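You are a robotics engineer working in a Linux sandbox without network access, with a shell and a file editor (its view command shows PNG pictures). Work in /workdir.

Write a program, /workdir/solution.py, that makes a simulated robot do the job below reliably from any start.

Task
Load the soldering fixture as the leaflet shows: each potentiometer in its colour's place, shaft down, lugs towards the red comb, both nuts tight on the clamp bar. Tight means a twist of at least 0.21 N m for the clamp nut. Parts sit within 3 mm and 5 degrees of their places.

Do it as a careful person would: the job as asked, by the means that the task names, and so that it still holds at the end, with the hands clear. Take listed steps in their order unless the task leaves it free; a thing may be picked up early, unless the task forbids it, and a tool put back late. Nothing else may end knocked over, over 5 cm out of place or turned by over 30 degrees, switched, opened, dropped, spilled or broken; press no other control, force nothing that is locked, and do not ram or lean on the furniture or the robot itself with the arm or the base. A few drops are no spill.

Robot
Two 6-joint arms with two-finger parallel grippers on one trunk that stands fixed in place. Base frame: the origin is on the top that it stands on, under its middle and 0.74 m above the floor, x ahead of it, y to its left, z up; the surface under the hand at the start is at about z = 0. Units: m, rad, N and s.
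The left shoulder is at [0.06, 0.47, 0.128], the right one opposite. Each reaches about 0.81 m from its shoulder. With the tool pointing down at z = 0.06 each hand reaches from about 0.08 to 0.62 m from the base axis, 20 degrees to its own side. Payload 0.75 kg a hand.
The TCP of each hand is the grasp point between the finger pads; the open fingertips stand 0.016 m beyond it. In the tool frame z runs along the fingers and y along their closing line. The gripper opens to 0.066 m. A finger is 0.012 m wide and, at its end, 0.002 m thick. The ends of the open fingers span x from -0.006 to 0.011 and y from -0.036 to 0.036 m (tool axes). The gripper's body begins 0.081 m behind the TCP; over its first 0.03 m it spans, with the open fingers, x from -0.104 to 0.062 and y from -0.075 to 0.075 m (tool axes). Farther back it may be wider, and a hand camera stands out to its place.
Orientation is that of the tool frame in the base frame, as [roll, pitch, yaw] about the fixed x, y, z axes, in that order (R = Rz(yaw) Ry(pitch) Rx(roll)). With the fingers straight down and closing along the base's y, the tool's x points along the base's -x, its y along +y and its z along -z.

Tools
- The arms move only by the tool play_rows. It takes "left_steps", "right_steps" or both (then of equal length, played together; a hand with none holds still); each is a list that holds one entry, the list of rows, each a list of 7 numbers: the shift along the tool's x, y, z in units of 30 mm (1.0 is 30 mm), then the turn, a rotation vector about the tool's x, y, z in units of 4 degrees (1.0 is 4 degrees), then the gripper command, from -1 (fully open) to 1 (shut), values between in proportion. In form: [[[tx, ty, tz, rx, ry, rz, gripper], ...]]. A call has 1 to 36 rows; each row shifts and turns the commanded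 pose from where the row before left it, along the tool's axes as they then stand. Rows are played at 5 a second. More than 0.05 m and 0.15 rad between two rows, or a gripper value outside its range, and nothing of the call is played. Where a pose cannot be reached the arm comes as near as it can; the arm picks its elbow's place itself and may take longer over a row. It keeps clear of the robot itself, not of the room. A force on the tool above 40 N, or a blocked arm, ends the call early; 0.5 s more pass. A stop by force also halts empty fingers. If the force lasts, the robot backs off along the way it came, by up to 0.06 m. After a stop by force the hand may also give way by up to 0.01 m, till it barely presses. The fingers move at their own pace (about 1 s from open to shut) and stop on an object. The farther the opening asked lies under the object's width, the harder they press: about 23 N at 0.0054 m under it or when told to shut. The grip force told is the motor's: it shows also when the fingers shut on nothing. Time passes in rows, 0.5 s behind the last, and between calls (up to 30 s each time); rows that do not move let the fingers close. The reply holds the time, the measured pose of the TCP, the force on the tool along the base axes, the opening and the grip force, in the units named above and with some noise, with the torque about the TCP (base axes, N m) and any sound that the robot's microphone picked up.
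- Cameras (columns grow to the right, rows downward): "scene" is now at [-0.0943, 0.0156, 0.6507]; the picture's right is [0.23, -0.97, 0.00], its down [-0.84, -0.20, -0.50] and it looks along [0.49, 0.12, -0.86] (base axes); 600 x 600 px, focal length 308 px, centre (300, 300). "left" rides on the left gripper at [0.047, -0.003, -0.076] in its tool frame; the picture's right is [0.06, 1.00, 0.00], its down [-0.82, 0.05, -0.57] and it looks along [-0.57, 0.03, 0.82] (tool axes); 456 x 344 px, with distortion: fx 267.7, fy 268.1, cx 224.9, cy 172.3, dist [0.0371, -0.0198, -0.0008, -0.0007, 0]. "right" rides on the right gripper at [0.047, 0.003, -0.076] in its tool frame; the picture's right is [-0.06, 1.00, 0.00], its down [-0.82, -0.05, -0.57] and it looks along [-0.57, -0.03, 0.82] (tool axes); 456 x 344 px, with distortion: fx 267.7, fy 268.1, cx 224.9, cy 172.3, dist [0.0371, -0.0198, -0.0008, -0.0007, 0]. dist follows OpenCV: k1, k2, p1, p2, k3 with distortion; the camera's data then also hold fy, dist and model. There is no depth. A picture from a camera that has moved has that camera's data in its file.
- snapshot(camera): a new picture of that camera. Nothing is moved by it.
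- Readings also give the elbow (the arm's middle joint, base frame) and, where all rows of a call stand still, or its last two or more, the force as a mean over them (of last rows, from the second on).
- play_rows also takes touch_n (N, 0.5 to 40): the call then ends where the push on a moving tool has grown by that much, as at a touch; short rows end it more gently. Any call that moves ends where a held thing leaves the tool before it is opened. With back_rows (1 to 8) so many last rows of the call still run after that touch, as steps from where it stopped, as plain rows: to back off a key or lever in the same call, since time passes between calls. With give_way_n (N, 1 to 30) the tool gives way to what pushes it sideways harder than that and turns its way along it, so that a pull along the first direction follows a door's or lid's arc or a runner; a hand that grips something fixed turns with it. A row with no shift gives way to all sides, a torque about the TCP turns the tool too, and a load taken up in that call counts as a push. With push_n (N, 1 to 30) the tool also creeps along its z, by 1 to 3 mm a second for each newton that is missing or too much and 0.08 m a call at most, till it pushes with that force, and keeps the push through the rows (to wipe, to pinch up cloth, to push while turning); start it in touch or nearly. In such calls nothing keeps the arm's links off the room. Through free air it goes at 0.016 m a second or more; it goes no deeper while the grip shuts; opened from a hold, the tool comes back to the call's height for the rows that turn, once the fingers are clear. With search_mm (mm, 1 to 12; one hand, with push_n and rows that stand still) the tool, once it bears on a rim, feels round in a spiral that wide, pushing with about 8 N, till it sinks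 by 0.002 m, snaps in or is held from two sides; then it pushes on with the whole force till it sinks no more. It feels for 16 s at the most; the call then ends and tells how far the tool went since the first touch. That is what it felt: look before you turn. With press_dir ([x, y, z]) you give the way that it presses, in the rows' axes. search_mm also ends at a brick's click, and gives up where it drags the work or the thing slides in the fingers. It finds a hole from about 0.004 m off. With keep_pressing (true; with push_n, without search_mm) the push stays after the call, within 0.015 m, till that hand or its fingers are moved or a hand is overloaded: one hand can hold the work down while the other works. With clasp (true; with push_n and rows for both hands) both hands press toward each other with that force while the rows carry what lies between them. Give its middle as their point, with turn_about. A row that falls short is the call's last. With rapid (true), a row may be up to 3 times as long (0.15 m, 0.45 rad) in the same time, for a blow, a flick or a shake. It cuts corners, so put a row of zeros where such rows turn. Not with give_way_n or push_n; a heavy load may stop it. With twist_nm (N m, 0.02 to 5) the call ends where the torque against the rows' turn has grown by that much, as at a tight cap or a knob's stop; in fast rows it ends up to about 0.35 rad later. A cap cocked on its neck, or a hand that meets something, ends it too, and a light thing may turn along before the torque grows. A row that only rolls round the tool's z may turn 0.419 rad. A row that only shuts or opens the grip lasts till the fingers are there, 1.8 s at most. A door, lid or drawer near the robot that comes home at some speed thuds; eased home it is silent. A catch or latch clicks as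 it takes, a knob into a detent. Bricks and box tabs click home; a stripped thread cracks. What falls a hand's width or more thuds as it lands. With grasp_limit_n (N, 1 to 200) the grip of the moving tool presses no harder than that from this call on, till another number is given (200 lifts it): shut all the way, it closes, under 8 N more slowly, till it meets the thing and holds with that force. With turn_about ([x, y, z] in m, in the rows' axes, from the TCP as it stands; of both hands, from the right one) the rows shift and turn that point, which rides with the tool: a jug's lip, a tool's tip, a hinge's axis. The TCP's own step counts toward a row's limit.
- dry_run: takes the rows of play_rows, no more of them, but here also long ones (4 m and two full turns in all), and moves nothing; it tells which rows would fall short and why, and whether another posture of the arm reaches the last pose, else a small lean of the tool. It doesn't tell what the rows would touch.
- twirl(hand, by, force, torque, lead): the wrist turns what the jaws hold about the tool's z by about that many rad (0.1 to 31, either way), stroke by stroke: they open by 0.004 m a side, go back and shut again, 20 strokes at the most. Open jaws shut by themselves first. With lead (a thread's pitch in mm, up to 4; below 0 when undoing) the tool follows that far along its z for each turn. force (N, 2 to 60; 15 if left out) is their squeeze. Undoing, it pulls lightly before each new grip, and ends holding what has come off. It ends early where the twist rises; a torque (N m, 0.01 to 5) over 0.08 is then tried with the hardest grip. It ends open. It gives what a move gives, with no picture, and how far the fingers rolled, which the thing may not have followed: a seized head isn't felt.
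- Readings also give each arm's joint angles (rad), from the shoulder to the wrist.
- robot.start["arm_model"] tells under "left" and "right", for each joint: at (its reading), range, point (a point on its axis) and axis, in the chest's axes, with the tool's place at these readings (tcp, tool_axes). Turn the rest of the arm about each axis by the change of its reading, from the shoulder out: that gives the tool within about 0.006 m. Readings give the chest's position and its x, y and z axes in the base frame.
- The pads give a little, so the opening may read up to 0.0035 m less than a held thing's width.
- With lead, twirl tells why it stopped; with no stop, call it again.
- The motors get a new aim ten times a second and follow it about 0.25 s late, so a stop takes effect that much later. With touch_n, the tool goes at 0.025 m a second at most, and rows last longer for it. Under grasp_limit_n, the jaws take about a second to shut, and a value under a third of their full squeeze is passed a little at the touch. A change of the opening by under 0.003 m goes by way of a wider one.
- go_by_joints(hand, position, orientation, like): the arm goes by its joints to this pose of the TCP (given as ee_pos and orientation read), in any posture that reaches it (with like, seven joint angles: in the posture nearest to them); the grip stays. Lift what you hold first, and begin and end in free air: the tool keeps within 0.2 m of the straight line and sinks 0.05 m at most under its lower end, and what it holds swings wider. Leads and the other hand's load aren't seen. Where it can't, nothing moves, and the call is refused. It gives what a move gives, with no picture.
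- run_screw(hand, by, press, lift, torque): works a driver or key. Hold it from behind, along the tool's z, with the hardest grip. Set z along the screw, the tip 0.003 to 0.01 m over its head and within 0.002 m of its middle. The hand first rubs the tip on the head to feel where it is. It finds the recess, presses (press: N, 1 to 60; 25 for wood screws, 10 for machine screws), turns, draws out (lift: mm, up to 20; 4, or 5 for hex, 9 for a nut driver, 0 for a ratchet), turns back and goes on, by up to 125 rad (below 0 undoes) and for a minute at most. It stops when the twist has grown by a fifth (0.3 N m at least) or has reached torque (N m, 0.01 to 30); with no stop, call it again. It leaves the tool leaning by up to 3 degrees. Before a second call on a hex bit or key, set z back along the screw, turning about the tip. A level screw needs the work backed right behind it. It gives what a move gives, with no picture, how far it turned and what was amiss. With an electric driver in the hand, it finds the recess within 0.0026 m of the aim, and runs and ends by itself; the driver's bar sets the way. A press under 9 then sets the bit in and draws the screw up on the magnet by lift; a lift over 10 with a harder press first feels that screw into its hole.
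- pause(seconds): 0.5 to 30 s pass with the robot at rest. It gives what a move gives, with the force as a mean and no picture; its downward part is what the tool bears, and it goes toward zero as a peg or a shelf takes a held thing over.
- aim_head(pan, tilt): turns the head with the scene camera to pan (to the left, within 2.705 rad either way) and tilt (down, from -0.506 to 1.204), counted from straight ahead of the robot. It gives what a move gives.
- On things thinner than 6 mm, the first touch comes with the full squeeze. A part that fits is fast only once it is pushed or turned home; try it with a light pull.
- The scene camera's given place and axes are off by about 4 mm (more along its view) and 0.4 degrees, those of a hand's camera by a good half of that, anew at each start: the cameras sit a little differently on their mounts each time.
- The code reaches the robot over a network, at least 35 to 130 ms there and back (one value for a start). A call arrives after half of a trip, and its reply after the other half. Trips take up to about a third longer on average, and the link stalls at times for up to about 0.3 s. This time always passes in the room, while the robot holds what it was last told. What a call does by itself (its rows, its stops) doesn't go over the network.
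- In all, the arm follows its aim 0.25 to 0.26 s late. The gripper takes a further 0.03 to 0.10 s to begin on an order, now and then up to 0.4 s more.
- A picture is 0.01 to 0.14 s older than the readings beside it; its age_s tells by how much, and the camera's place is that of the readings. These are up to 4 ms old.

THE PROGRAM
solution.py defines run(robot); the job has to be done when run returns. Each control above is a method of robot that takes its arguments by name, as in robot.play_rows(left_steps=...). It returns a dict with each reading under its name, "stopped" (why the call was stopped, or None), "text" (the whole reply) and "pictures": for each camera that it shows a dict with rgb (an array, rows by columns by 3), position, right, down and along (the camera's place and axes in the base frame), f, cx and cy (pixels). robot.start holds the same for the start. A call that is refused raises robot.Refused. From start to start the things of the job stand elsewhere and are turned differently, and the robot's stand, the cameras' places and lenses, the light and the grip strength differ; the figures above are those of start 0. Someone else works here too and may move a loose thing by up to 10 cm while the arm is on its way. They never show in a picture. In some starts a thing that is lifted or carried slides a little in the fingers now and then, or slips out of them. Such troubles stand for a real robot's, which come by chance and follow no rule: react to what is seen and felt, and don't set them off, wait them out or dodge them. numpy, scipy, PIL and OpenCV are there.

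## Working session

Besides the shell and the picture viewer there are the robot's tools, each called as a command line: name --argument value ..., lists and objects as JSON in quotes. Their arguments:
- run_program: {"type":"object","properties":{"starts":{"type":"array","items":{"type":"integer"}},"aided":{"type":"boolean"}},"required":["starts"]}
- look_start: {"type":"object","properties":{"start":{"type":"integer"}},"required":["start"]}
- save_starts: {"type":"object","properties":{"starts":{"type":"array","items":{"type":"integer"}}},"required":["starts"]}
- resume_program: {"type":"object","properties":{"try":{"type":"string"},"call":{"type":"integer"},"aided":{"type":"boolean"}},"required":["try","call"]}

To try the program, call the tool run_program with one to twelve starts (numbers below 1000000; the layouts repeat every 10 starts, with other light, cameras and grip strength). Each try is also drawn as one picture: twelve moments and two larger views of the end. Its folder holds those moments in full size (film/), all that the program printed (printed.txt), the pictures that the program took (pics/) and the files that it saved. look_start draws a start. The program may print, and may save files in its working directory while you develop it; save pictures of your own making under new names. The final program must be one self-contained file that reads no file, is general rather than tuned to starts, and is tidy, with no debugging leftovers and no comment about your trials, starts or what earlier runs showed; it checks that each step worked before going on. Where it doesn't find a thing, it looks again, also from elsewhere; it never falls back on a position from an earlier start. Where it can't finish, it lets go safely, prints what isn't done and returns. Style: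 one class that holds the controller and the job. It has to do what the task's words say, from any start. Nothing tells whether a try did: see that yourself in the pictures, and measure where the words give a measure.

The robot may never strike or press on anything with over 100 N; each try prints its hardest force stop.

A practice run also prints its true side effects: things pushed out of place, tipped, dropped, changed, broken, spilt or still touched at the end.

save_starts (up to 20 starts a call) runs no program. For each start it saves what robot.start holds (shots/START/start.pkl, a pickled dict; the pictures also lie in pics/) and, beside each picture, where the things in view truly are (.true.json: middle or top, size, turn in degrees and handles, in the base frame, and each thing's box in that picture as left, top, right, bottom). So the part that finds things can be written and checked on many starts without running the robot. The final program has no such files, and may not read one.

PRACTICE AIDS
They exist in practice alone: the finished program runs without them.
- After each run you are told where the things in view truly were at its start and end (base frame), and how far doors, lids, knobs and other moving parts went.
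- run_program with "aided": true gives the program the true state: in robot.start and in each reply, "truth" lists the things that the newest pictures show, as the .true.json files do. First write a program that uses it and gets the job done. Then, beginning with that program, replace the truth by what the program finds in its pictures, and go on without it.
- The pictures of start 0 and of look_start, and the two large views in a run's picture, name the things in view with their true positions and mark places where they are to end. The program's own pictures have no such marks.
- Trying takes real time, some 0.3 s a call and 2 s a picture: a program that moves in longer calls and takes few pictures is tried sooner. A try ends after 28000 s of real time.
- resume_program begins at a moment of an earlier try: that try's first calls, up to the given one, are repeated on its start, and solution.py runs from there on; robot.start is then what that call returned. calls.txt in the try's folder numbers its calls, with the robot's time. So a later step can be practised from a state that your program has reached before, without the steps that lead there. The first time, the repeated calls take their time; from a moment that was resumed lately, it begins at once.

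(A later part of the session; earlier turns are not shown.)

```bash
cd /workdir && sed -n 205,460p src/20_class.py
```

```text
        """Lets a hand's picture stay in use after the arm has moved on."""
        view.given, view.slot = self.eye(view), "kept"
        self.set_slot("kept", in_units([1.2, 1.2, 1.2, 0.25, 0.25, 0.25]))

    def eye(self, view):
        """The camera's true pose."""
        if view.slot:
            return view.given @ frame(self.value(view.slot)[:3], self.value(view.slot)[3:])
        return self.tool(view.camera) @ self.mount(view.camera)

    def mount(self, hand):
        error = self.value(hand + " mount")
        return self.arms[hand].mount @ frame(error[:3], error[3:])

    def eye_twists(self, view):
        twists = np.zeros((6, len(self.state))) if view.slot else self.tool_twists(view.camera)
        twists[:, self.slots[view.slot or view.camera + " mount"]] = adjoint(self.eye(view))
        return twists

    @staticmethod
    def pixels(view, points):
        """Pixels of points in the camera's frame."""
        flat = np.clip(points[..., :2] / np.maximum(points[..., 2:], 1e-4), -1.5, 1.5)
        x, y = flat[..., 0], flat[..., 1]
        k1, k2, p1, p2, _ = view.lens
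        r2 = x * x + y * y
        radial = 1 + k1 * r2 + k2 * r2 * r2
        bent = np.stack([x * radial + 2 * p1 * x * y + p2 * (r2 + 2 * x * x),
                         y * radial + 2 * p2 * x * y + p1 * (r2 + 2 * y * y)], axis=-1)
        return bent * view.focal + view.centre

    def on_level(self, view, pixels, height):
        """Where the rays through these pixels meet a level plane."""
        flat = cv2.undistortPoints(((np.reshape(pixels, (-1, 1, 2)) - view.centre) / view.focal), np.eye(3), view.lens)
        eye = self.eye(view)
        rays = np.pad(flat[:, 0], ((0, 0), (0, 1)), constant_values=1) @ eye[:3, :3].T
        return eye[:3, 3] + rays * ((height - eye[2, 3]) / np.minimum(rays[:, 2:], -1e-3))

    def free_pixels(self, view, margin=3):
        """The part of a picture that the camera's own fingers leave free."""
        free = np.ones(view.rgb.shape[:2], np.uint8)
        if view.camera in SIDE:
            to_camera = inverse(self.mount(view.camera))
            for s in (-1, 1):
                corners = np.array([(16.5, 20, -28), (8, 0, 16), (-2.8, 0, 16), (-15, 2, -40)]) * MM
                corners[:, 1] = s * (corners[:, 1] + self.arms[view.camera].opening / 2)
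                outer, near, far, inner = self.pixels(view, apply(to_camera, corners))
                knuckle = near + (outer - near) * 46 / max(outer[1] - near[1], 1)
                outline = [near, far, far + 4 * (inner - far), (228 + s * 500, 700), knuckle + (s * 500, -15), knuckle]
                cv2.fillPoly(free, [np.int32(outline)], 0)
        return cv2.erode(free, np.ones((2 * margin + 1,) * 2, np.uint8), borderValue=0)

    def arm_bodies(self, hand, q=None, opening=None):
        """(pose, bulk) of an arm's upper arm, forearm and gripper."""
        q = self.arms[hand].q if q is None else q
        _, shoulder, elbow, *_ = self.footing(hand) @ self.links(hand, q + self.value(hand)[:6])
        opening = self.arms[hand].opening if opening is None else opening
        return [(shoulder, self.UPPER_ARM_BULK), (elbow, self.FOREARM_BULK),
                (self.tool(hand, q), gripper_bulk(round(opening / MM)))]

    def bodies(self, skip):
        """(pose, bulk) of all that is known but the arms and things named in `skip`."""
        vague = self.unexamined()
        found = [(self.pose(name), self.UNKNOWN_POT_BULK if name in vague else self.shapes[thing.kind])
                 for name, thing in self.things.items() if name not in skip]
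        found += [(np.eye(4), self.TRUNK_BULK)] + [(self.footing(side) @ shift(*arm.shoulder[:2]), self.BASE_BULK)
                                                   for side, arm in self.arms.items()]
        return found + [body for hand in SIDE if hand not in skip for body in self.arm_bodies(hand)]

    def hidden(self, origin, points, skip):
        """Which of these points in the room lie behind a known thing or an arm."""
        covered = np.zeros(len(points), bool)
        for pose, body in self.bodies(skip):
            to_local = inverse(pose)
            boxes = body.boxes + np.array([[0.6], [-0.6]]) * MM
            covered |= crossings(apply(to_local, origin), apply(to_local, points), boxes).min(axis=1) < 0.999
        return covered

    def uncovered(self, view, skip=()):
        """The pixels that no arm or known thing covers, but for those in `skip`."""
        free, to_camera = self.free_pixels(view), inverse(self.eye(view))
        for pose, body in self.bodies([view.camera, *skip]):
            for corners in body.boxes:
                points = apply(to_camera @ pose, box(*corners.T))
                if points[:, 2].min() < 0.01 < points[:, 2].max():
                    points = apply(to_camera @ pose, bulk([corners / MM], 15).cloud)
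                if len(points := points[points[:, 2] > 0.01]):
                    cv2.fillConvexPoly(free, cv2.convexHull(np.int32(self.pixels(view, points).round())), 0)
        return free

    # ------------------------------------------------------------------ matching outlines

    def outline(self, view, name):
        """The visible outline of a thing: pixels, outward normals and how the unknowns move them."""
        thing = self.things[name]
        model, eye = self.shapes[thing.kind], self.eye(view)
        relative = inverse(eye) @ self.pose(name)
        origin = inverse(relative)[:3, 3]
        sight = model.at - origin
        index = np.flatnonzero(np.sum(sight * model.face_a, 1) * np.sum(sight * model.face_b, 1) < 0)
        points = apply(relative, model.at[index])
        pixel = self.pixels(view, points)
        along = self.pixels(view, apply(relative, model.at[index] + model.along[index])) - pixel
        outward = unit(np.cross(sight[index], model.along[index]))
        outward *= np.sign(np.sum(outward * (model.face_a + model.face_b)[index], 1))[:, None]
        outward *= np.linalg.norm(sight[index], axis=1)[:, None] / view.focal[0]
        beside = model.at[index] + 1.5 * outward
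        free = self.free_pixels(view) if not thing.kind.startswith("finger") else np.pad(
            np.ones(np.subtract(view.rgb.shape[:2], 8)), 4)
        column, row = np.clip(pixel.round(), 0, np.subtract(free.shape[::-1], 1)).astype(int).T
        keep = (points[:, 2] > 0.02) & (free[row, column] > 0) & (model.rank[index] < np.linalg.norm(along, axis=1) / 2)
        behind = crossings(origin, model.at[index] + 0.4 * outward, model.boxes + np.array([[0.05], [-0.05]]) * MM)
        behind[model.owner[index, None] == np.arange(len(model.boxes))] = np.inf
        keep &= behind.min(axis=1) > np.where(model.owner[index] < 0, 0.98, 2)
        if thing.kind in COLOURS:
            keep &= (model.owner[index] >= 0) | (unit(sight[index])[:, 2] < -0.45)
        keep[keep] = ~self.hidden(eye[:3, 3], apply(self.pose(name), beside[keep]), [view.camera, name, *self.unexamined()])
        index, points, pixel = index[keep], points[keep], pixel[keep]
        normal = unit(along[keep][:, ::-1] * (1, -1))
        normal *= np.sign(np.sum(normal * (self.pixels(view, apply(relative, beside[keep])) - pixel), 1))[:, None]
        pull = np.column_stack([normal, -np.sum(normal * points[:, :2], 1) / points[:, 2]]) * view.focal[0] / points[:, 2:]
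        return SimpleNamespace(name=name, view=view, pixel=pixel, normal=normal, tone=model.tone[index],
                               crosswise=np.abs(unit(model.along[index])[:, 0]) < 0.5,
                               rough=np.hypot(1, KNURL * (thing.kind == "nut") * view.focal[0] / points[:, 2]),
                               rows=np.hstack([pull, np.cross(points, pull)]),
                               twists=adjoint(inverse(eye)) @ (self.thing_twists(name) - self.eye_twists(view)))

    def scan(self, edge, reach):
        """Reads the picture across each outline point: offsets, how well a sharp edge fits there, and its steepness."""
        offsets = np.arange(-reach - 5, reach + 5.1, 0.5)
        grid = edge.pixel[:, None] + offsets[:, None] * edge.normal[:, None]
        sideways = 0.7 * edge.normal[:, None, ::-1] * (1, -1)
        rgb = sum(cv2.remap(edge.view.rgb, np.float32(grid + k * sideways), None, cv2.INTER_LINEAR,
                            borderMode=cv2.BORDER_REPLICATE) for k in (-1, 0, 1)) / 3
        light = (rgb / 140) ** GAMMA
        fits = np.zeros((len(grid), len(offsets) - 18))
        for tone in set(edge.tone):
            level = tone_of(rgb[edge.tone == tone], tone)
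            step, slope = level[:, 6:-12] - level[:, 12:-6], level[:, :-18] - level[:, 18:]
            fits[edge.tone == tone] = step - np.maximum(slope - step, 0) * 0.6
        if not self.things[edge.name].kind.startswith("finger"):
            fits *= cv2.remap(self.free_pixels(edge.view, 2), np.float32(grid[:, 9:-9]), None, cv2.INTER_NEAREST)
        return offsets[9:-9], fits, np.linalg.norm(light[:, 10:-8] - light[:, 8:-10], axis=2)

    def find_edges(self, edge, limit):
        """Sets each outline point's distance to the edge that it most likely is, and the trust in that."""
        spread = np.sqrt(np.sum(edge.rows @ (edge.twists @ self.covariance @ edge.twists.T) * edge.rows, 1))
        spread = np.maximum(np.minimum(spread, limit), edge.rough)
        offsets, fits, steep = self.scan(edge, int(2.5 * spread.max() + 1))
        peak = np.zeros(steep.shape, bool)
        peak[:, 1:-1] = (steep[:, 1:-1] >= steep[:, :-2]) & (steep[:, 1:-1] > steep[:, 2:])
        fits = cv2.dilate(fits, np.ones((1, 5)))
        score = peak * np.clip(fits, 0, 0.8) * np.exp(-0.25 * (offsets / spread[:, None]) ** 2)
        rows, best = np.arange(len(score)), np.clip(score.argmax(axis=1), 1, len(offsets) - 2)
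        before, at, after = (steep[rows, best + k] for k in (-1, 0, 1))
        edge.gap = offsets[best] + 0.25 * np.clip((before - after) / np.minimum(before - 2 * at + after, -1e-6), -1, 1)
        edge.trust = peak[rows, best] * np.clip(fits[rows, best] * 4 - 0.6, 0, 1)
        edge.spread = spread

    def search(self, edges):
        """Moves the state to the best of many draws from its uncertainty, for outlines that may be far off."""
        values, vectors = np.linalg.eigh(self.covariance)
        root = vectors * np.sqrt(np.maximum(values, 0))
        moves = [edge.rows @ edge.twists @ root for edge in edges]
        _, sizes, basis = np.linalg.svd(np.vstack(moves), full_matrices=False)
        basis = basis[sizes > 0.7 * np.sqrt(sum(map(len, moves)))]
        if not len(basis):
            return
        moves = [move @ basis.T for move in moves]
        scans = [self.scan(edge, int(min(3.5 * np.linalg.norm(move, axis=1).max() + 3, 70))) for edge, move in zip(edges, moves)]
        draws, width = self.random.normal(size=(1500, len(basis))) * 1.2, 1.0
        for _ in range(7):
            score = -0.004 * np.sum(draws ** 2, axis=1)
            for move, (offsets, fits, _) in zip(moves, scans):
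                blur = max(0.6 * width * np.sqrt(np.mean(np.sum(move ** 2, 1))), 1)
                thin = slice(None, None, len(move) // 120 + 1)
                field = cv2.GaussianBlur(np.clip(fits[thin], 0, 0.7), (int(3 * blur) * 2 + 1, 1), blur) * max(blur / 3, 1)
                place = np.clip((draws @ move[thin].T - offsets[0]) * 2, 0, len(offsets) - 1).round().astype(int)
                score += field[np.arange(len(field)), place].mean(axis=1) * len(move) / sum(map(len, moves))
            best = draws[np.argsort(-score)[:30]]
            width *= 0.55
            draws = np.vstack([best, np.repeat(best, 25, axis=0) + self.random.normal(size=(750, len(basis))) * width * 0.6])
        self.state = self.state + root @ (best[0] @ basis)

    def outlines(self, views, names):
        found = [self.outline(view, name) for view in views for name in names if self.in_sight(view, name)]
        return [edge for edge in found if len(edge.pixel) >= 10]

    def in_sight(self, view, name):
        if view.camera == "scene" and self.things[name].kind in COLOURS:
            return False
        points = apply(inverse(self.eye(view)) @ self.pose(name), self.shapes[self.things[name].kind].at[::7])
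        pixels = self.pixels(view, points[points[:, 2] > 0.02])
        return np.any(np.all((pixels > 0) & (pixels < view.rgb.shape[1::-1]), axis=1))

    def refine(self, views, names, prior):
        """One robust Kalman update from the outlines; returns the new covariance and each thing's matching share."""
        spread = self.covariance
        edges, posterior = [], spread
        for limit in (4, 3, 1.5, 1):
            edges = self.outlines(views, names)
            for edge in edges:
                self.find_edges(edge, limit)
            origin = self.state.copy()
            for cut in (2.5, 1.6, 1.0, 1.0):
                information, pull = np.zeros_like(spread), np.zeros(len(prior))
                for edge in edges:
                    edge.miss = edge.gap - edge.rows @ (edge.twists @ (self.state - origin))
                    weight = edge.trust * np.clip(1 - (edge.miss / (cut * (edge.spread + 0.3))) ** 2, 0, 1) ** 2
                    weight /= edge.view.noise ** 2 * (1 + len(weight) / 80)
                    bias = np.column_stack([edge.normal, np.ones(len(weight))]) * edge.view.bias
                    weighted = edge.rows.T * weight
                    weighted -= weighted @ bias @ np.linalg.solve(np.eye(3) + bias.T * weight @ bias, bias.T * weight)
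                    information += edge.twists.T @ (weighted @ edge.rows) @ edge.twists
                    pull += edge.twists.T @ (weighted @ (edge.gap + edge.rows @ (edge.twists @ (origin - prior))))
                posterior = np.linalg.solve(np.eye(len(prior)) + spread @ information, spread)
                self.state = prior + posterior @ pull
        self.edges = edges
        return (posterior + posterior.T) / 2, {name: self.share([edge for edge in edges if edge.name == name])
                                               for name in dict.fromkeys(edge.name for edge in edges)}

    def share(self, edges):
        """The share of one thing's outline that matches; a bar's long edges do not make up for its ends."""
        hits = np.concatenate([(edge.trust > 0.2) & (np.abs(edge.miss) < edge.rough) for edge in edges])
        ends = hits[np.concatenate([edge.crosswise for edge in edges])]
        return min(hits.mean(), ends.mean() + 0.25 if self.things[edges[0].name].kind in BARS and len(ends) > 12 else 1)

    def fit(self, views, names, *searches):
        """Refines the state from these pictures, after a wide search for each group of things in `searches`.

        Returns the matching share of each thing in sight. Things that match badly leave the state as it is.
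        """
        prior = self.state.copy()
        for group in searches:
            if edges := self.outlines(views, group):
                self.search(edges)
        covariance, match = self.refine(views, names, prior)
        good = [name for name in match if match[name] >= self.MATCH]
        if not good:
            self.state, covariance = prior, self.covariance
        elif len(good) < len(match):
            covariance, again = self.refine(views, good, prior)
            match.update(again)
        self.covariance = covariance
        return match

    def fit_fingers(self, view):
        """Finds how the hand's camera sits, from the open fingers."""
        names = [f"finger{s}" for s in (-1, 1)]
        for name, s in zip(names, (-1, 1)):
            self.put(name, name, shift(y=s * self.arms[view.camera].opening / 2), [0.1, 0.1, 0.1, 0.2, 0.2, 0.2], view.camera)
        match = self.fit([view], names, names)
        for name in names:
            self.forget(name)
        return min(match.values(), default=0)
```

```bash
cd /workdir && cat src/30_motion.py src/40_look.py; sed -n 1,175p src/50_handle.py
```

```text
    # ------------------------------------------------------------------ moving

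    def note(self, reply):
        """Takes in a reply's readings; the fine TCP position sharpens the coarsely rounded angles."""
        for hand, arm in self.arms.items():
            q = arm.signs * np.array(reply[hand + "_joint angles"])[arm.joints]
            read, tcp, twists = self.read_pose(reply, hand), self.links(hand, q)[-1], self.joint_twists(hand, q)
            rows = np.vstack([12 * (twists[:3] + np.cross(twists[3:].T, tcp[:3, 3]).T), twists[3:], np.eye(6)])
            misses = np.r_[12 * (read - tcp)[:3, 3], turn_of(read @ inverse(tcp)), np.zeros(6)]
            arm.q = q + np.linalg.lstsq(rows, misses, rcond=None)[0]
            arm.opening, arm.push = reply[hand + "_opening"], reply[hand + "_wrist_force"][2]
            arm.twist = reply[hand + "_wrist_torque"][2]
        return reply

    def play(self, hand, aims):
        """Commands these joint angles, one set a row; a row that would be too long is split. False if rows fell short."""
        arm = self.arms[hand]
        rows, ends, whole = [], [], True
        for aim in aims:
            start = ends[-1] if ends else arm.aim
            step = inverse(self.links(hand, start)[-1]) @ self.links(hand, aim)[-1]
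            parts = int(max(np.linalg.norm(step[:3, 3]) / 0.046, np.linalg.norm(turn_of(step)) / 0.14)) + 1
            if np.array_equal(aim[:5], start[:5]):
                parts = int(abs(aim[5] - start[5]) / 0.4) + 1
            for part in range(1, parts + 1):
                before = ends[-1] if ends else arm.aim
                ends.append(start + (aim - start) * part / parts)
                step = inverse(self.links(hand, before)[-1]) @ self.links(hand, ends[-1])[-1]
                rows.append(np.r_[step[:3, 3] / 0.03, turn_of(step) / (4 * DEG), arm.grip].round(9).tolist())
        for first in range(0, len(rows), 36):
            reply = self.note(self.robot.play_rows(**{hand + "_steps": [rows[first:first + 36]]}))
            arm.aim = ends[first:first + 36][-1]
            if reply["stopped"] or "out of reach" in reply["text"]:
                self.guess_aim(hand)
                whole = False
            if reply["stopped"]:
                raise RuntimeError(f"the {hand} arm stopped: {reply['stopped']}")
        return whole

    def guess_aim(self, hand):
        """Notes that the arm's aim is known only roughly, as after a stop."""
        arm = self.arms[hand]
        arm.aim = arm.q - (self.lag(hand, arm.q, True) + self.lag(hand, arm.q, False)) / 2
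        arm.aim_known = False

    def regain_aim(self, hand):
        """Gives the arm an aim that is known exactly, about where it is; for free air."""
        arm = self.arms[hand]
        self.guess_aim(hand)
        pose = self.links(hand, arm.aim)[-1]
        readings = np.zeros(7)
        readings[arm.joints] = arm.signs * arm.aim
        self.note(self.robot.go_by_joints(hand=hand, position=pose[:3, 3].tolist(), like=readings.tolist(),
                                          orientation=Rotation.from_matrix(pose[:3, :3]).as_euler("xyz").tolist()))
        arm.aim_known = True

    def lag(self, hand, q, rising):
        """How far each joint comes to rest off its aim, by the way that it came; the shoulder's grows with its load."""
        _, shoulder, elbow, _, wrist, tcp = self.links(hand, np.r_[0, q[1:]])
        lever = np.dot((0.3, 0.45, 0.25), [link[0, 3] - shoulder[0, 3] for link in (elbow, wrist, tcp)])
        sag = np.eye(6)[1] * max(lever, 0.08)
        weight = np.array([0, 0.008, 0.014, 0, 0, 0]) * (self.load_of(hand) == "nest")
        return self.arms[hand].learnt + weight + np.where(rising, self.RISING_LAG + 0.015 * sag, self.FALLING_LAG + 0.108 * sag)

    def slack(self, hand):
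        """How far each joint's aim has to go before the joint turns back."""
        return self.lag(hand, self.arms[hand].q, False) - self.lag(hand, self.arms[hand].q, True)

    def glide(self, hand, path, touching=False):
        """Drives the joints along a path of one set of angles a row, and learns their lag unless they may touch."""
        arm = self.arms[hand]
        q, aim, rising, slack = arm.q, arm.aim, arm.rising, self.slack(hand)
        aims, moved = [], np.zeros(6, bool)
        for goal in path:
            moving = np.abs(goal - q) > np.where((goal > q) == rising, 1e-4, 0.05 * slack)
            turning = moving & ((goal > q) != rising)
            rising = rising ^ turning
            if turning.any():
                aim = np.where(turning, q - self.lag(hand, q, rising), aim)
                aims.append(aim)
            q = np.where(moving, goal, q)
            aim = np.where(moving, q - self.lag(hand, q, rising), aim)
            aims.append(aim)
            moved |= moving
        arm.rising = rising
        whole = self.play(hand, aims)
        if not touching and np.linalg.norm((self.tool(hand) - self.tool(hand, q))[:3, 3]) > 0.022:
            raise RuntimeError(f"the {hand} hand did not get where it was sent")
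        if whole and not touching and arm.push < self.TOUCH:
            surprise = moved * (arm.q - arm.aim - self.lag(hand, arm.q, rising))
            arm.learnt = arm.learnt + 0.5 * np.clip(surprise, -0.02, 0.02)

    def line(self, hand, pose, pace=0.012, touching=False):
        """Moves the tool straight to a pose nearby."""
        start = self.tool(hand)
        step, turn = (pose - start)[:3, 3], turn_of(inverse(start) @ pose)
        rows = max(np.linalg.norm(step), 0.15 * np.linalg.norm(turn)) / pace
        path = [self.joints_for(hand, shift(*share * step) @ start @ frame(turn=share * turn)) for share in ramp(rows)]
        if any(q is None for q in path):
            raise RuntimeError(f"the {hand} hand cannot reach along a line")
        self.glide(hand, path, touching)

    def lift(self, hand, height):
        """Raises the arm's aim straight up, wherever it lies, as far as the arm reaches and its links stay clear."""
        arm, room = self.arms[hand], self.room(hand)
        start, least = self.links(hand, arm.aim)[-1], min(self.gaps(hand, arm.aim, room, arm.opening)[0], 6 * MM) - 2 * MM
        aims = (self.solve(hand, shift(z=share * height) @ start) for share in ramp(height / 0.01))
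        self.play(hand, takewhile(lambda aim: aim is not None and self.gaps(hand, aim, room, arm.opening)[0] > least, aims))

    def roll(self, hand, angle):
        """Rolls the wrist briskly to this angle of its joint."""
        arm = self.arms[hand]
        arm.rising = np.r_[arm.rising[:5], angle > arm.aim[5]]
        self.play(hand, [np.r_[arm.aim[:5], angle]])

    def grip(self, hand, opening):
        """Opens the fingers so far, or shuts them for an opening of zero."""
        arm = self.arms[hand]
        arm.grip = 1 - 2 * opening / FULL_OPENING
        self.play(hand, [arm.aim])

    def rates(self, hand, key):
        """How each joint moves a frame that rides on the tool, in that frame's axes."""
        to_key = inverse(self.tool(hand) @ key) @ self.footing(hand)
        return adjoint(to_key) @ self.joint_twists(hand, self.arms[hand].q + self.value(hand)[:6])

    def correction(self, hand, key, goal, tolerance):
        """Joint steps that bring a frame on the tool to a goal. A joint stays if moving it would blur more than
        it mends, as after a turn back."""
        arm, slack, scale = self.arms[hand], self.slack(hand), in_units(tolerance)
        rows = self.rates(hand, key) / scale[:, None]
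        wanted = twist_of(inverse(self.tool(hand) @ key) @ goal) / scale
        options = []
        for used in map(np.array, product((False, True), repeat=6)):
            step = np.zeros(6)
            step[used] = np.linalg.lstsq(rows[:, used], wanted, rcond=None)[0]
            blur = used * np.where((step > 0) == arm.rising, 8e-4, 1.2e-3 + 0.06 * slack)
            options.append((np.sum((wanted - rows @ step) ** 2) + np.sum((rows * blur) ** 2) + used.any(), step))
        return min(options, key=lambda option: option[0])[1]

    def settle(self, hand, key, goal, tolerance):
        """Nudges the joints till a frame on the tool is about at a goal. Returns how far off it stays."""
        for count in range(10):
            step, miss = self.correction(hand, key, goal, tolerance), np.linalg.norm((self.tool(hand) @ key - goal)[:3, 3])
            if not step.any() or self.arms[hand].push > 2 * self.TOUCH or miss < (count - 3) * 0.9 * MM or count == 9:
                return miss
            self.glide(hand, [self.arms[hand].q + step])

    # ------------------------------------------------------------------ looking

    def view(self, camera):
        return self.make_view(camera, self.robot.snapshot(camera=camera)["pictures"][camera])

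    def look(self, views, name=None):
        """Fits everything known to these pictures, with a wider search for one thing."""
        names = [each for each in self.things if each not in ("leaflet", *self.unexamined())]
        large = [each for each in self.named("plate", "rack", *BARS) if each != name and not self.things[each].hand]
        match = self.fit(views, names, large, [name] if name else [])
        if name in match and self.things[name].kind in COLOURS and self.best_twin(name, self.pot_judge(views, name))[1] > 0.25:
            match[name] = 0
        return match

    def face(self, hand, point, span, headings=range(0, 360, 30), leans=(0, 15, -15, 30, -30, 45), skip=(), anew=False):
        """Brings a hand's camera to see a point from a distance, in the open part of its picture; `anew`: from another side."""
        mount, options, room = self.mount(hand), [], self.room(hand)
        sight = mount[:3, 3] + span * np.array([-np.sin(17 * DEG), 0, np.cos(17 * DEG)])
        side = unit((self.tool(hand) @ mount)[:3, 3] - point)
        for heading, lean, farther in product(headings, leans, (0, 0.035, 0.08)):
            pose = tool_down(point, heading * DEG, lean * DEG) @ shift(*-sight * (1 + farther / span))
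            if (q := self.reach(hand, pose)) is not None:
                change = np.arccos(min(side @ unit((pose @ mount)[:3, 3] - point), 1))
                cost = self.rows_between(hand, self.arms[hand].q, q) + abs(lean - leans[0]) / 2 + farther / 0.003
                cost += 200 * self.hidden((pose @ mount)[:3, 3], np.array([point]), [hand, *skip])[0]
                options.append((cost + 2 * anew * max(32 - change / DEG, 0) + 5 * self.whim(pose), q, pose))
        for _, q, pose in sorted(options, key=lambda option: option[0]):
            if np.all(self.gaps(hand, q, room, FULL_OPENING) > (0.012, 0.02, 0.05)):
                return self.travel(hand, pose, FULL_OPENING)
        raise RuntimeError(f"the {hand} camera has no clear view")

    def calibrate(self, hand):
        """Looks at the bench in several postures, so that the arm's errors become known."""
        plate = self.pose("plate")
        if hand == "left":
            plans = [((-170, -25), 0.3, 0, 0), ((-160, -25), 0.22, -90, 15), ((-160, -25), 0.19, 60, -15), ((150, -25), 0.2, -60, 20)]
        else:
            plans = [((230, -50), 0.3, 60, 0), ((170, -30), 0.22, 90, 20), ((270, -60), 0.2, 0, -10), ((250, -90), 0.2, 160, 0)]
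        self.park(self.other(hand))
        good = 0
        for place, span, heading, lean in plans:
            self.face(hand, apply(plate, np.array([*place, 30]) * MM), span, [heading + turn for turn in (0, 30, -30, 60, -60)],
                      [lean + more for more in (0, 15, -15, 30)], self.named(*COLOURS, "nut"))
            view = self.view(hand)
            large = self.named("plate", "rack", *BARS)
            good += max(self.fit([view], large + self.named("nut"), large).values(), default=0) > 0.7
        if good < 2:
            raise RuntimeError(f"the {hand} camera's pictures do not fit the bench")

    def survey(self):
        """Looks over the bench from the head: notes the parts that are new or have moved, forgets those gone."""
        view = self.view("scene")
        match = self.look([view])
        for kind in reversed(BARS):
            if kind not in self.things or not self.things[kind].seated:
                self.find_block(view, kind, match.get(kind, 0))
        for name in self.named("nut"):
            if not self.things[name].seated and match.get(name, 0) < 0.7:
                self.forget(name)
        step = self.open_step()
        if step and step.kind == "nut" and not step.part:
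            self.start_nut(self.new_name("nut"), step)
            if self.fit([view], [step.part]).get(step.part, 0) < 0.7:
                self.drop_nut(step)
        self.spot_pots(view)
        self.spot_nuts(view)

    def seek(self, kind):
        """Looks for a missing part from the head, then with the hands' cameras all over the bench."""
        self.park_both()
        self.survey()
        for x, y in ((0, -40), (-170, 60), (-300, 0), (-170, -150), (0, -200), (40, 110), (200, -180), (220, 60), (350, -100)):
            if self.loose(kind):
                return
            hand = "left" if x < 100 else "right"
            self.park(self.other(hand))
            try:
                self.face(hand, apply(self.pose("plate"), (x * MM, y * MM, 0.02)), 0.27, skip=list(self.things))
            except RuntimeError as trouble:
                print("trouble:", trouble)
                continue
            view = self.view(hand)
            self.look([view])
            if kind in BARS:
                self.find_block(view, kind)
            self.spot_pots(view)
            self.spot_nuts(view)
        if not self.loose(kind):
            raise RuntimeError(f"no loose {kind} part is in sight")

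    def examine(self, name):
        """Finds how a potentiometer stands, from two sides close by."""
        hand = "left" if self.radius("left", self.pose(name)) < 0.62 else "right"
        self.park(self.other(hand))
        self.things[name].examined, views = False, []
        while name in self.things and len(views) < 2:
            for view in views:
                self.keep(view)
            self.face(hand, apply(self.pose(name), BODY), 0.145, skip=self.named(*COLOURS), anew=bool(views))
            views.append(self.view(hand))
            self.look(views[-1:])
            self.spot_pots(views[-1])
        if name not in self.things or not self.identify(views, name):
            if name in self.things:
                self.forget(name)
            raise RuntimeError("a potentiometer was not where it had been seen")
    # ------------------------------------------------------------------ choosing how to move a part

    @staticmethod
    def other(hand):
        return "right" if hand == "left" else "left"

    def wide(self, name):
        """The opening with which the fingers pass a part's sides."""
        return (WIDTH[self.things[name].kind] + 11) * MM

    def strain(self, hand, tool, opening, room, rise=0.028):
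        """The cost of coming down to a tool pose with the fingers this far open; infinite if that cannot be done."""
        least, gaps = np.array([5, 1, 2] if len(self.setbacks) < 2 else [0, -2, 1]) * MM, np.inf
        if lean_of(tool) > 56 * DEG or abs(tool[2, 1]) > 0.6:
            return np.inf
        for height in (0, rise):
            q = self.reach(hand, shift(z=height) @ tool)
            if q is None or np.any((gaps := np.minimum(gaps, self.gaps(hand, q, room, opening))) <= least):
                return np.inf
        tight, stretched = np.maximum(1 - gaps / (0.018, 0.005, 0.003), 0) @ (4, 5, 2), max(0.9 - q[2], 0) * 5
        return (lean_of(tool) / 0.4) ** 2 + tight + stretched + 0.1 * abs(q[5]) + self.whim(tool)

    def holds(self, hand, name, pose, among, room, rise=0.028):
        """The cost of each grasp with which a hand can come down on a part at this pose."""
        ways = grasps(self.things[name].kind)
        costs = {k: self.strain(hand, pose @ ways[k].pose, self.wide(name), room, rise) + ways[k].cost for k in among}
        return {k: cost for k, cost in costs.items() if cost < np.inf}

    def pull(self, hand, name, room):
        """The shortest free way over the table that brings a part to where this arm can lift it, or None."""
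        pose, body = self.pose(name), self.shapes[self.things[name].kind]
        if name != "nest" or self.radius(hand, pose) < LIFTING_REACH:
            return np.zeros(3)
        least = min(distance(pose, body, room[1]) - MM, 0.012)
        for length, angle in product(np.arange(0.02, 0.21, 0.02), np.arange(0, 360, 15) * DEG):
            way = length * np.array([np.cos(angle), np.sin(angle), 0])
            if self.radius(hand, shift(*way) @ pose) < LIFTING_REACH - 0.01 and all(
                    distance(shift(*share * way) @ pose, body, room[1]) > least for share in np.arange(1, 0, -0.008 / length)):
                return way
        return None

    def takes(self, name, rooms):
        """For each hand the cost of each grasp that takes a part up; none for a hand that has farther to pull it."""
        among = range(len(grasps(self.things[name].kind)))
        found = {hand: self.holds(hand, name, self.pose(name), among, rooms[hand]) for hand in SIDE}
        ways = {hand: self.pull(hand, name, rooms[hand]) for hand in SIDE if found[hand]}
        lengths = {hand: np.linalg.norm(way) for hand, way in ways.items() if way is not None}
        return {hand: found[hand] if lengths.get(hand) == min(lengths.values(), default=0) else {} for hand in SIDE}

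    def elbow_room(self, skip, height):
        """A function that tells how far points on the table are from all that stands higher than this."""
        cell, corner, free = 4 * MM, np.array([-0.3, -0.6]), np.ones((320, 300), np.uint8)
        for pose, body in self.bodies([*SIDE, *skip]) + self.scenery():
            for corners in (apply(pose, box(*spans.T)) for spans in body.boxes):
                if corners[:, 2].min() < 0.05 and corners[:, 2].max() > height:
                    cv2.fillConvexPoly(free, cv2.convexHull(np.int32((corners[:, :2] - corner) / cell)), 0)
        gaps = cv2.distanceTransform(free, cv2.DIST_L2, 5).T * cell
        return lambda points: gaps[tuple(np.int32((points[..., :2] - corner) / cell).T)].T

    def spots(self, name, hand, skip=()):
        """Free poses on the table that this hand and the left one reach, the better ones first."""
        kind, room = self.things[name].kind, self.elbow_room([name, *skip], 0)
        places = np.array([(x, y, 0) for x, y in product(np.arange(0.05, 0.55, 0.012), np.arange(-0.25, 0.5, 0.012))])
        places = places[self.on_bench(places, 40)]
        radii = np.array([np.linalg.norm((places - self.arms[each].shoulder)[:, :2], axis=1) for each in ("left", hand)])
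        strain = np.maximum(np.abs(radii - 0.42) - 0.11, 0).sum(axis=0) / 0.03
        if kind not in BARS:
            strain += np.maximum(0.15 - self.elbow_room([name], 0.07)(places), 0) / 0.03
            strain += (hand == "left") * np.maximum(0.2 - places[:, 1], 0) / 0.06
        if kind == "nest":
            spare = np.minimum(LIFTING_REACH - radii[0], LOWERING_REACH - radii[1])
            strain = np.where(spare > 0, np.maximum(0.05 - spare, 0) / 0.015, np.inf)
        turns, options = [np.eye(4)], []
        if kind in COLOURS:
            toppling = [spin(x=-115 * DEG)] * int(self.pose(name)[2, 2] < -0.5)
            turns = [turn @ shift(*-BODY) for turn in pot_rests()[:-1] + toppling]
        rests = [shift(z=-self.lowest(kind, turn)) @ turn for turn in turns]
        for rest, yaw in product(rests, np.arange(0, 360, 10 if kind in BARS else 45) * DEG):
            outline = apply(spin(z=yaw) @ rest, self.shapes[kind].cloud[::5])
            gap = room(places[:, None] + outline).min(axis=1)
            cost = np.where(gap > 0.012, strain + np.maximum((0.03 if kind in BARS else 0.06) - gap, 0) / 0.01, np.inf)
            cost += self.random.random(len(cost))
            options += [(cost[k], shift(*places[k]) @ spin(z=yaw) @ rest) for k in np.argsort(cost)[:3] if cost[k] < np.inf]
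        return [pose for _, pose in sorted(options, key=lambda option: option[0])]

    def plan(self, name, step, skip=()):
        """The next move of a part, or None: hand, grasp, and its seat or a spot on the table from which it gets on."""
        kind = self.things[name].kind
        ways = grasps(kind)
        rooms = {hand: self.room(hand, [name, *SIDE, *skip]) for hand in SIDE}
        takes = self.takes(name, rooms)
        steep = [k for k, way in enumerate(ways) if lean_of(way.pose) < step.lean * DEG + 0.01 and not way.cornerwise]
        seats = [(2 * cost + self.awkwardness(step, seat @ ways[k].pose), k, seat) for seat in step.seats
                 for k, cost in self.holds("left", name, self.pose(step.base) @ seat, steep, rooms["left"], step.rise + 0.012).items()]
        direct = [(cost + takes["left"][k], k, seat) for cost, k, seat in seats if k in takes["left"]]
        if direct:
            _, k, seat = min(direct, key=lambda option: option[0])
            return SimpleNamespace(hand="left", grasp=ways[k], seat=seat, spot=None)
        stages = [{k: cost for cost, k, _ in sorted(seats, key=lambda option: -option[0])}]
        if kind in COLOURS:
            best = min((lean_of(ways[k].pose) for k in (*takes["left"], *takes["right"])), default=0)
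            stages += [{k: 0 for k, way in enumerate(ways) if lean_of(way.pose) < best - gain * DEG} for gain in (55, 15, -180)]
        return next(filter(None, (self.stopover(name, takes, wanted, rooms, skip) for wanted in stages if seats)), None)

    def blocker(self, name, step):
        """A loose part that leaves no way for this one, or None."""
        ends = np.array([self.pose(name), self.pose(step.base) @ step.seats[0]])[:, :3, 3]
        skip = sorted(set(self.loose(*WIDTH)) - {name}, key=lambda each: np.linalg.norm(ends - self.pose(each)[:3, 3], axis=1).min())
        if not self.plan(name, step, skip):
            return None
        return next((other for count, other in enumerate(skip, 1) if self.plan(name, step, skip[:count])), None)

    def stopover(self, name, takes, wanted, rooms, skip=()):
        """The best move of a part to a spot on the table, or None."""
        options = [option for hand in SIDE if takes[hand]
                   for option in islice(self.stopovers(name, hand, takes[hand], wanted, rooms, skip), 10)]
        if not options:
            return None
        _, hand, k, spot = min(options, key=lambda option: option[0])
        return SimpleNamespace(hand=hand, grasp=grasps(self.things[name].kind)[k], seat=None, spot=spot)

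    def stopovers(self, name, hand, takes, wanted, rooms, skip):
        """Spots where a hand can leave a part so that the left one gets a wanted grasp: cost, hand, grasp, spot."""
        ways = grasps(self.things[name].kind)
        for rank, spot in enumerate(self.spots(name, hand, skip)):
            onward = [k for k in wanted if lean_of(spot @ ways[k].pose) < 56 * DEG]
            if onward and (puts := self.holds(hand, name, spot, takes, rooms[hand])):
                if again := self.holds("left", name, spot, onward, rooms["left"]):
                    k = min(puts, key=lambda k: puts[k] + takes[k])
                    later = min(again[j] + wanted[j] for j in again) - 1.5 * np.log(len(again))
                    yield puts[k] + takes[k] + later + 0.03 * rank, hand, k, spot

    @staticmethod
    def awkwardness(step, tool):
        """The camera best looks to the left: the other hand watches a bar's right end, and a nut gets a whole stroke."""
        return 4 * (1 - tool[0, 0]) if step.kind == "nut" else 2.0 * (step.kind in BARS and tool[0, 0] < 0)

    # ------------------------------------------------------------------ taking and leaving a part

    def confirm(self, hand, name):
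        """Checks from just above that a part still lies where it was, and refines that."""
        kind = self.things[name].kind
        self.loosen(name, in_units([0.4, 0.4, 0.2, 0.2, 0.2, 0.3]))
        views = [self.view(camera) for camera in ([hand, "scene"] if kind in BARS else [hand])]
        if self.look(views, name).get(name, 0) < 0.62:
            self.things[name].examined = False
            raise RuntimeError(f"the {kind} part has been moved")

    def shut_on(self, hand, kind, cornerwise=False):
        self.grip(hand, 0)
        if not -4.5 < self.arms[hand].opening / MM - WIDTH[kind] < (7 if cornerwise else 1.5):
            raise RuntimeError(f"the fingers did not shut on the {kind} part")

    def pick(self, hand, name, grasp):
        """Takes a part and lifts it a little."""
        kind = self.things[name].kind
        self.park(self.other(hand))
        self.travel(hand, shift(z=0.028) @ self.pose(name) @ grasp.pose, self.wide(name))
        self.confirm(hand, name)
        key, pose = inverse(grasp.pose) @ grasp.pinch, self.pose(name)
        if (way := self.pull(hand, name, self.room(hand, [name]))) is None:
            raise RuntimeError(f"the {kind} part lies too far out")
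        if np.linalg.norm((pose @ grasp.pinch - self.tool(hand) @ key)[:2, 3]) > 2.5 * MM:
            self.line(hand, shift(z=0.024) @ pose @ grasp.pose)
        self.line(hand, shift(z=1 * MM) @ pose @ grasp.pose)
        if (self.tool(hand) @ key - pose @ grasp.pinch)[2, 3] > 5 * MM:
            raise RuntimeError(f"the fingers met something above the {kind} part")
        if self.settle(hand, key, pose @ grasp.pinch, [0.5, 0.35, 0.5, 0.7, 0.7, 0.7]) > 4.5 * MM:
            raise RuntimeError(f"the fingers did not get round the {kind} part")
        self.shut_on(hand, kind, grasp.cornerwise)
        pinch = inverse(self.tool(hand)) @ pose @ grasp.pinch
        squared = frame(pinch[:3, 3] * (1, 0, 1), (0, turn_of(pinch)[1], 0))
        self.put(name, kind, squared @ inverse(grasp.pinch), [0] * 6, hand)
        self.things[name].pinch = grasp.pinch
        self.loosen(name, in_units([0.7, 0.25, 0.5, 0.3, 0.8, 0.3]), grasp.pinch)
```

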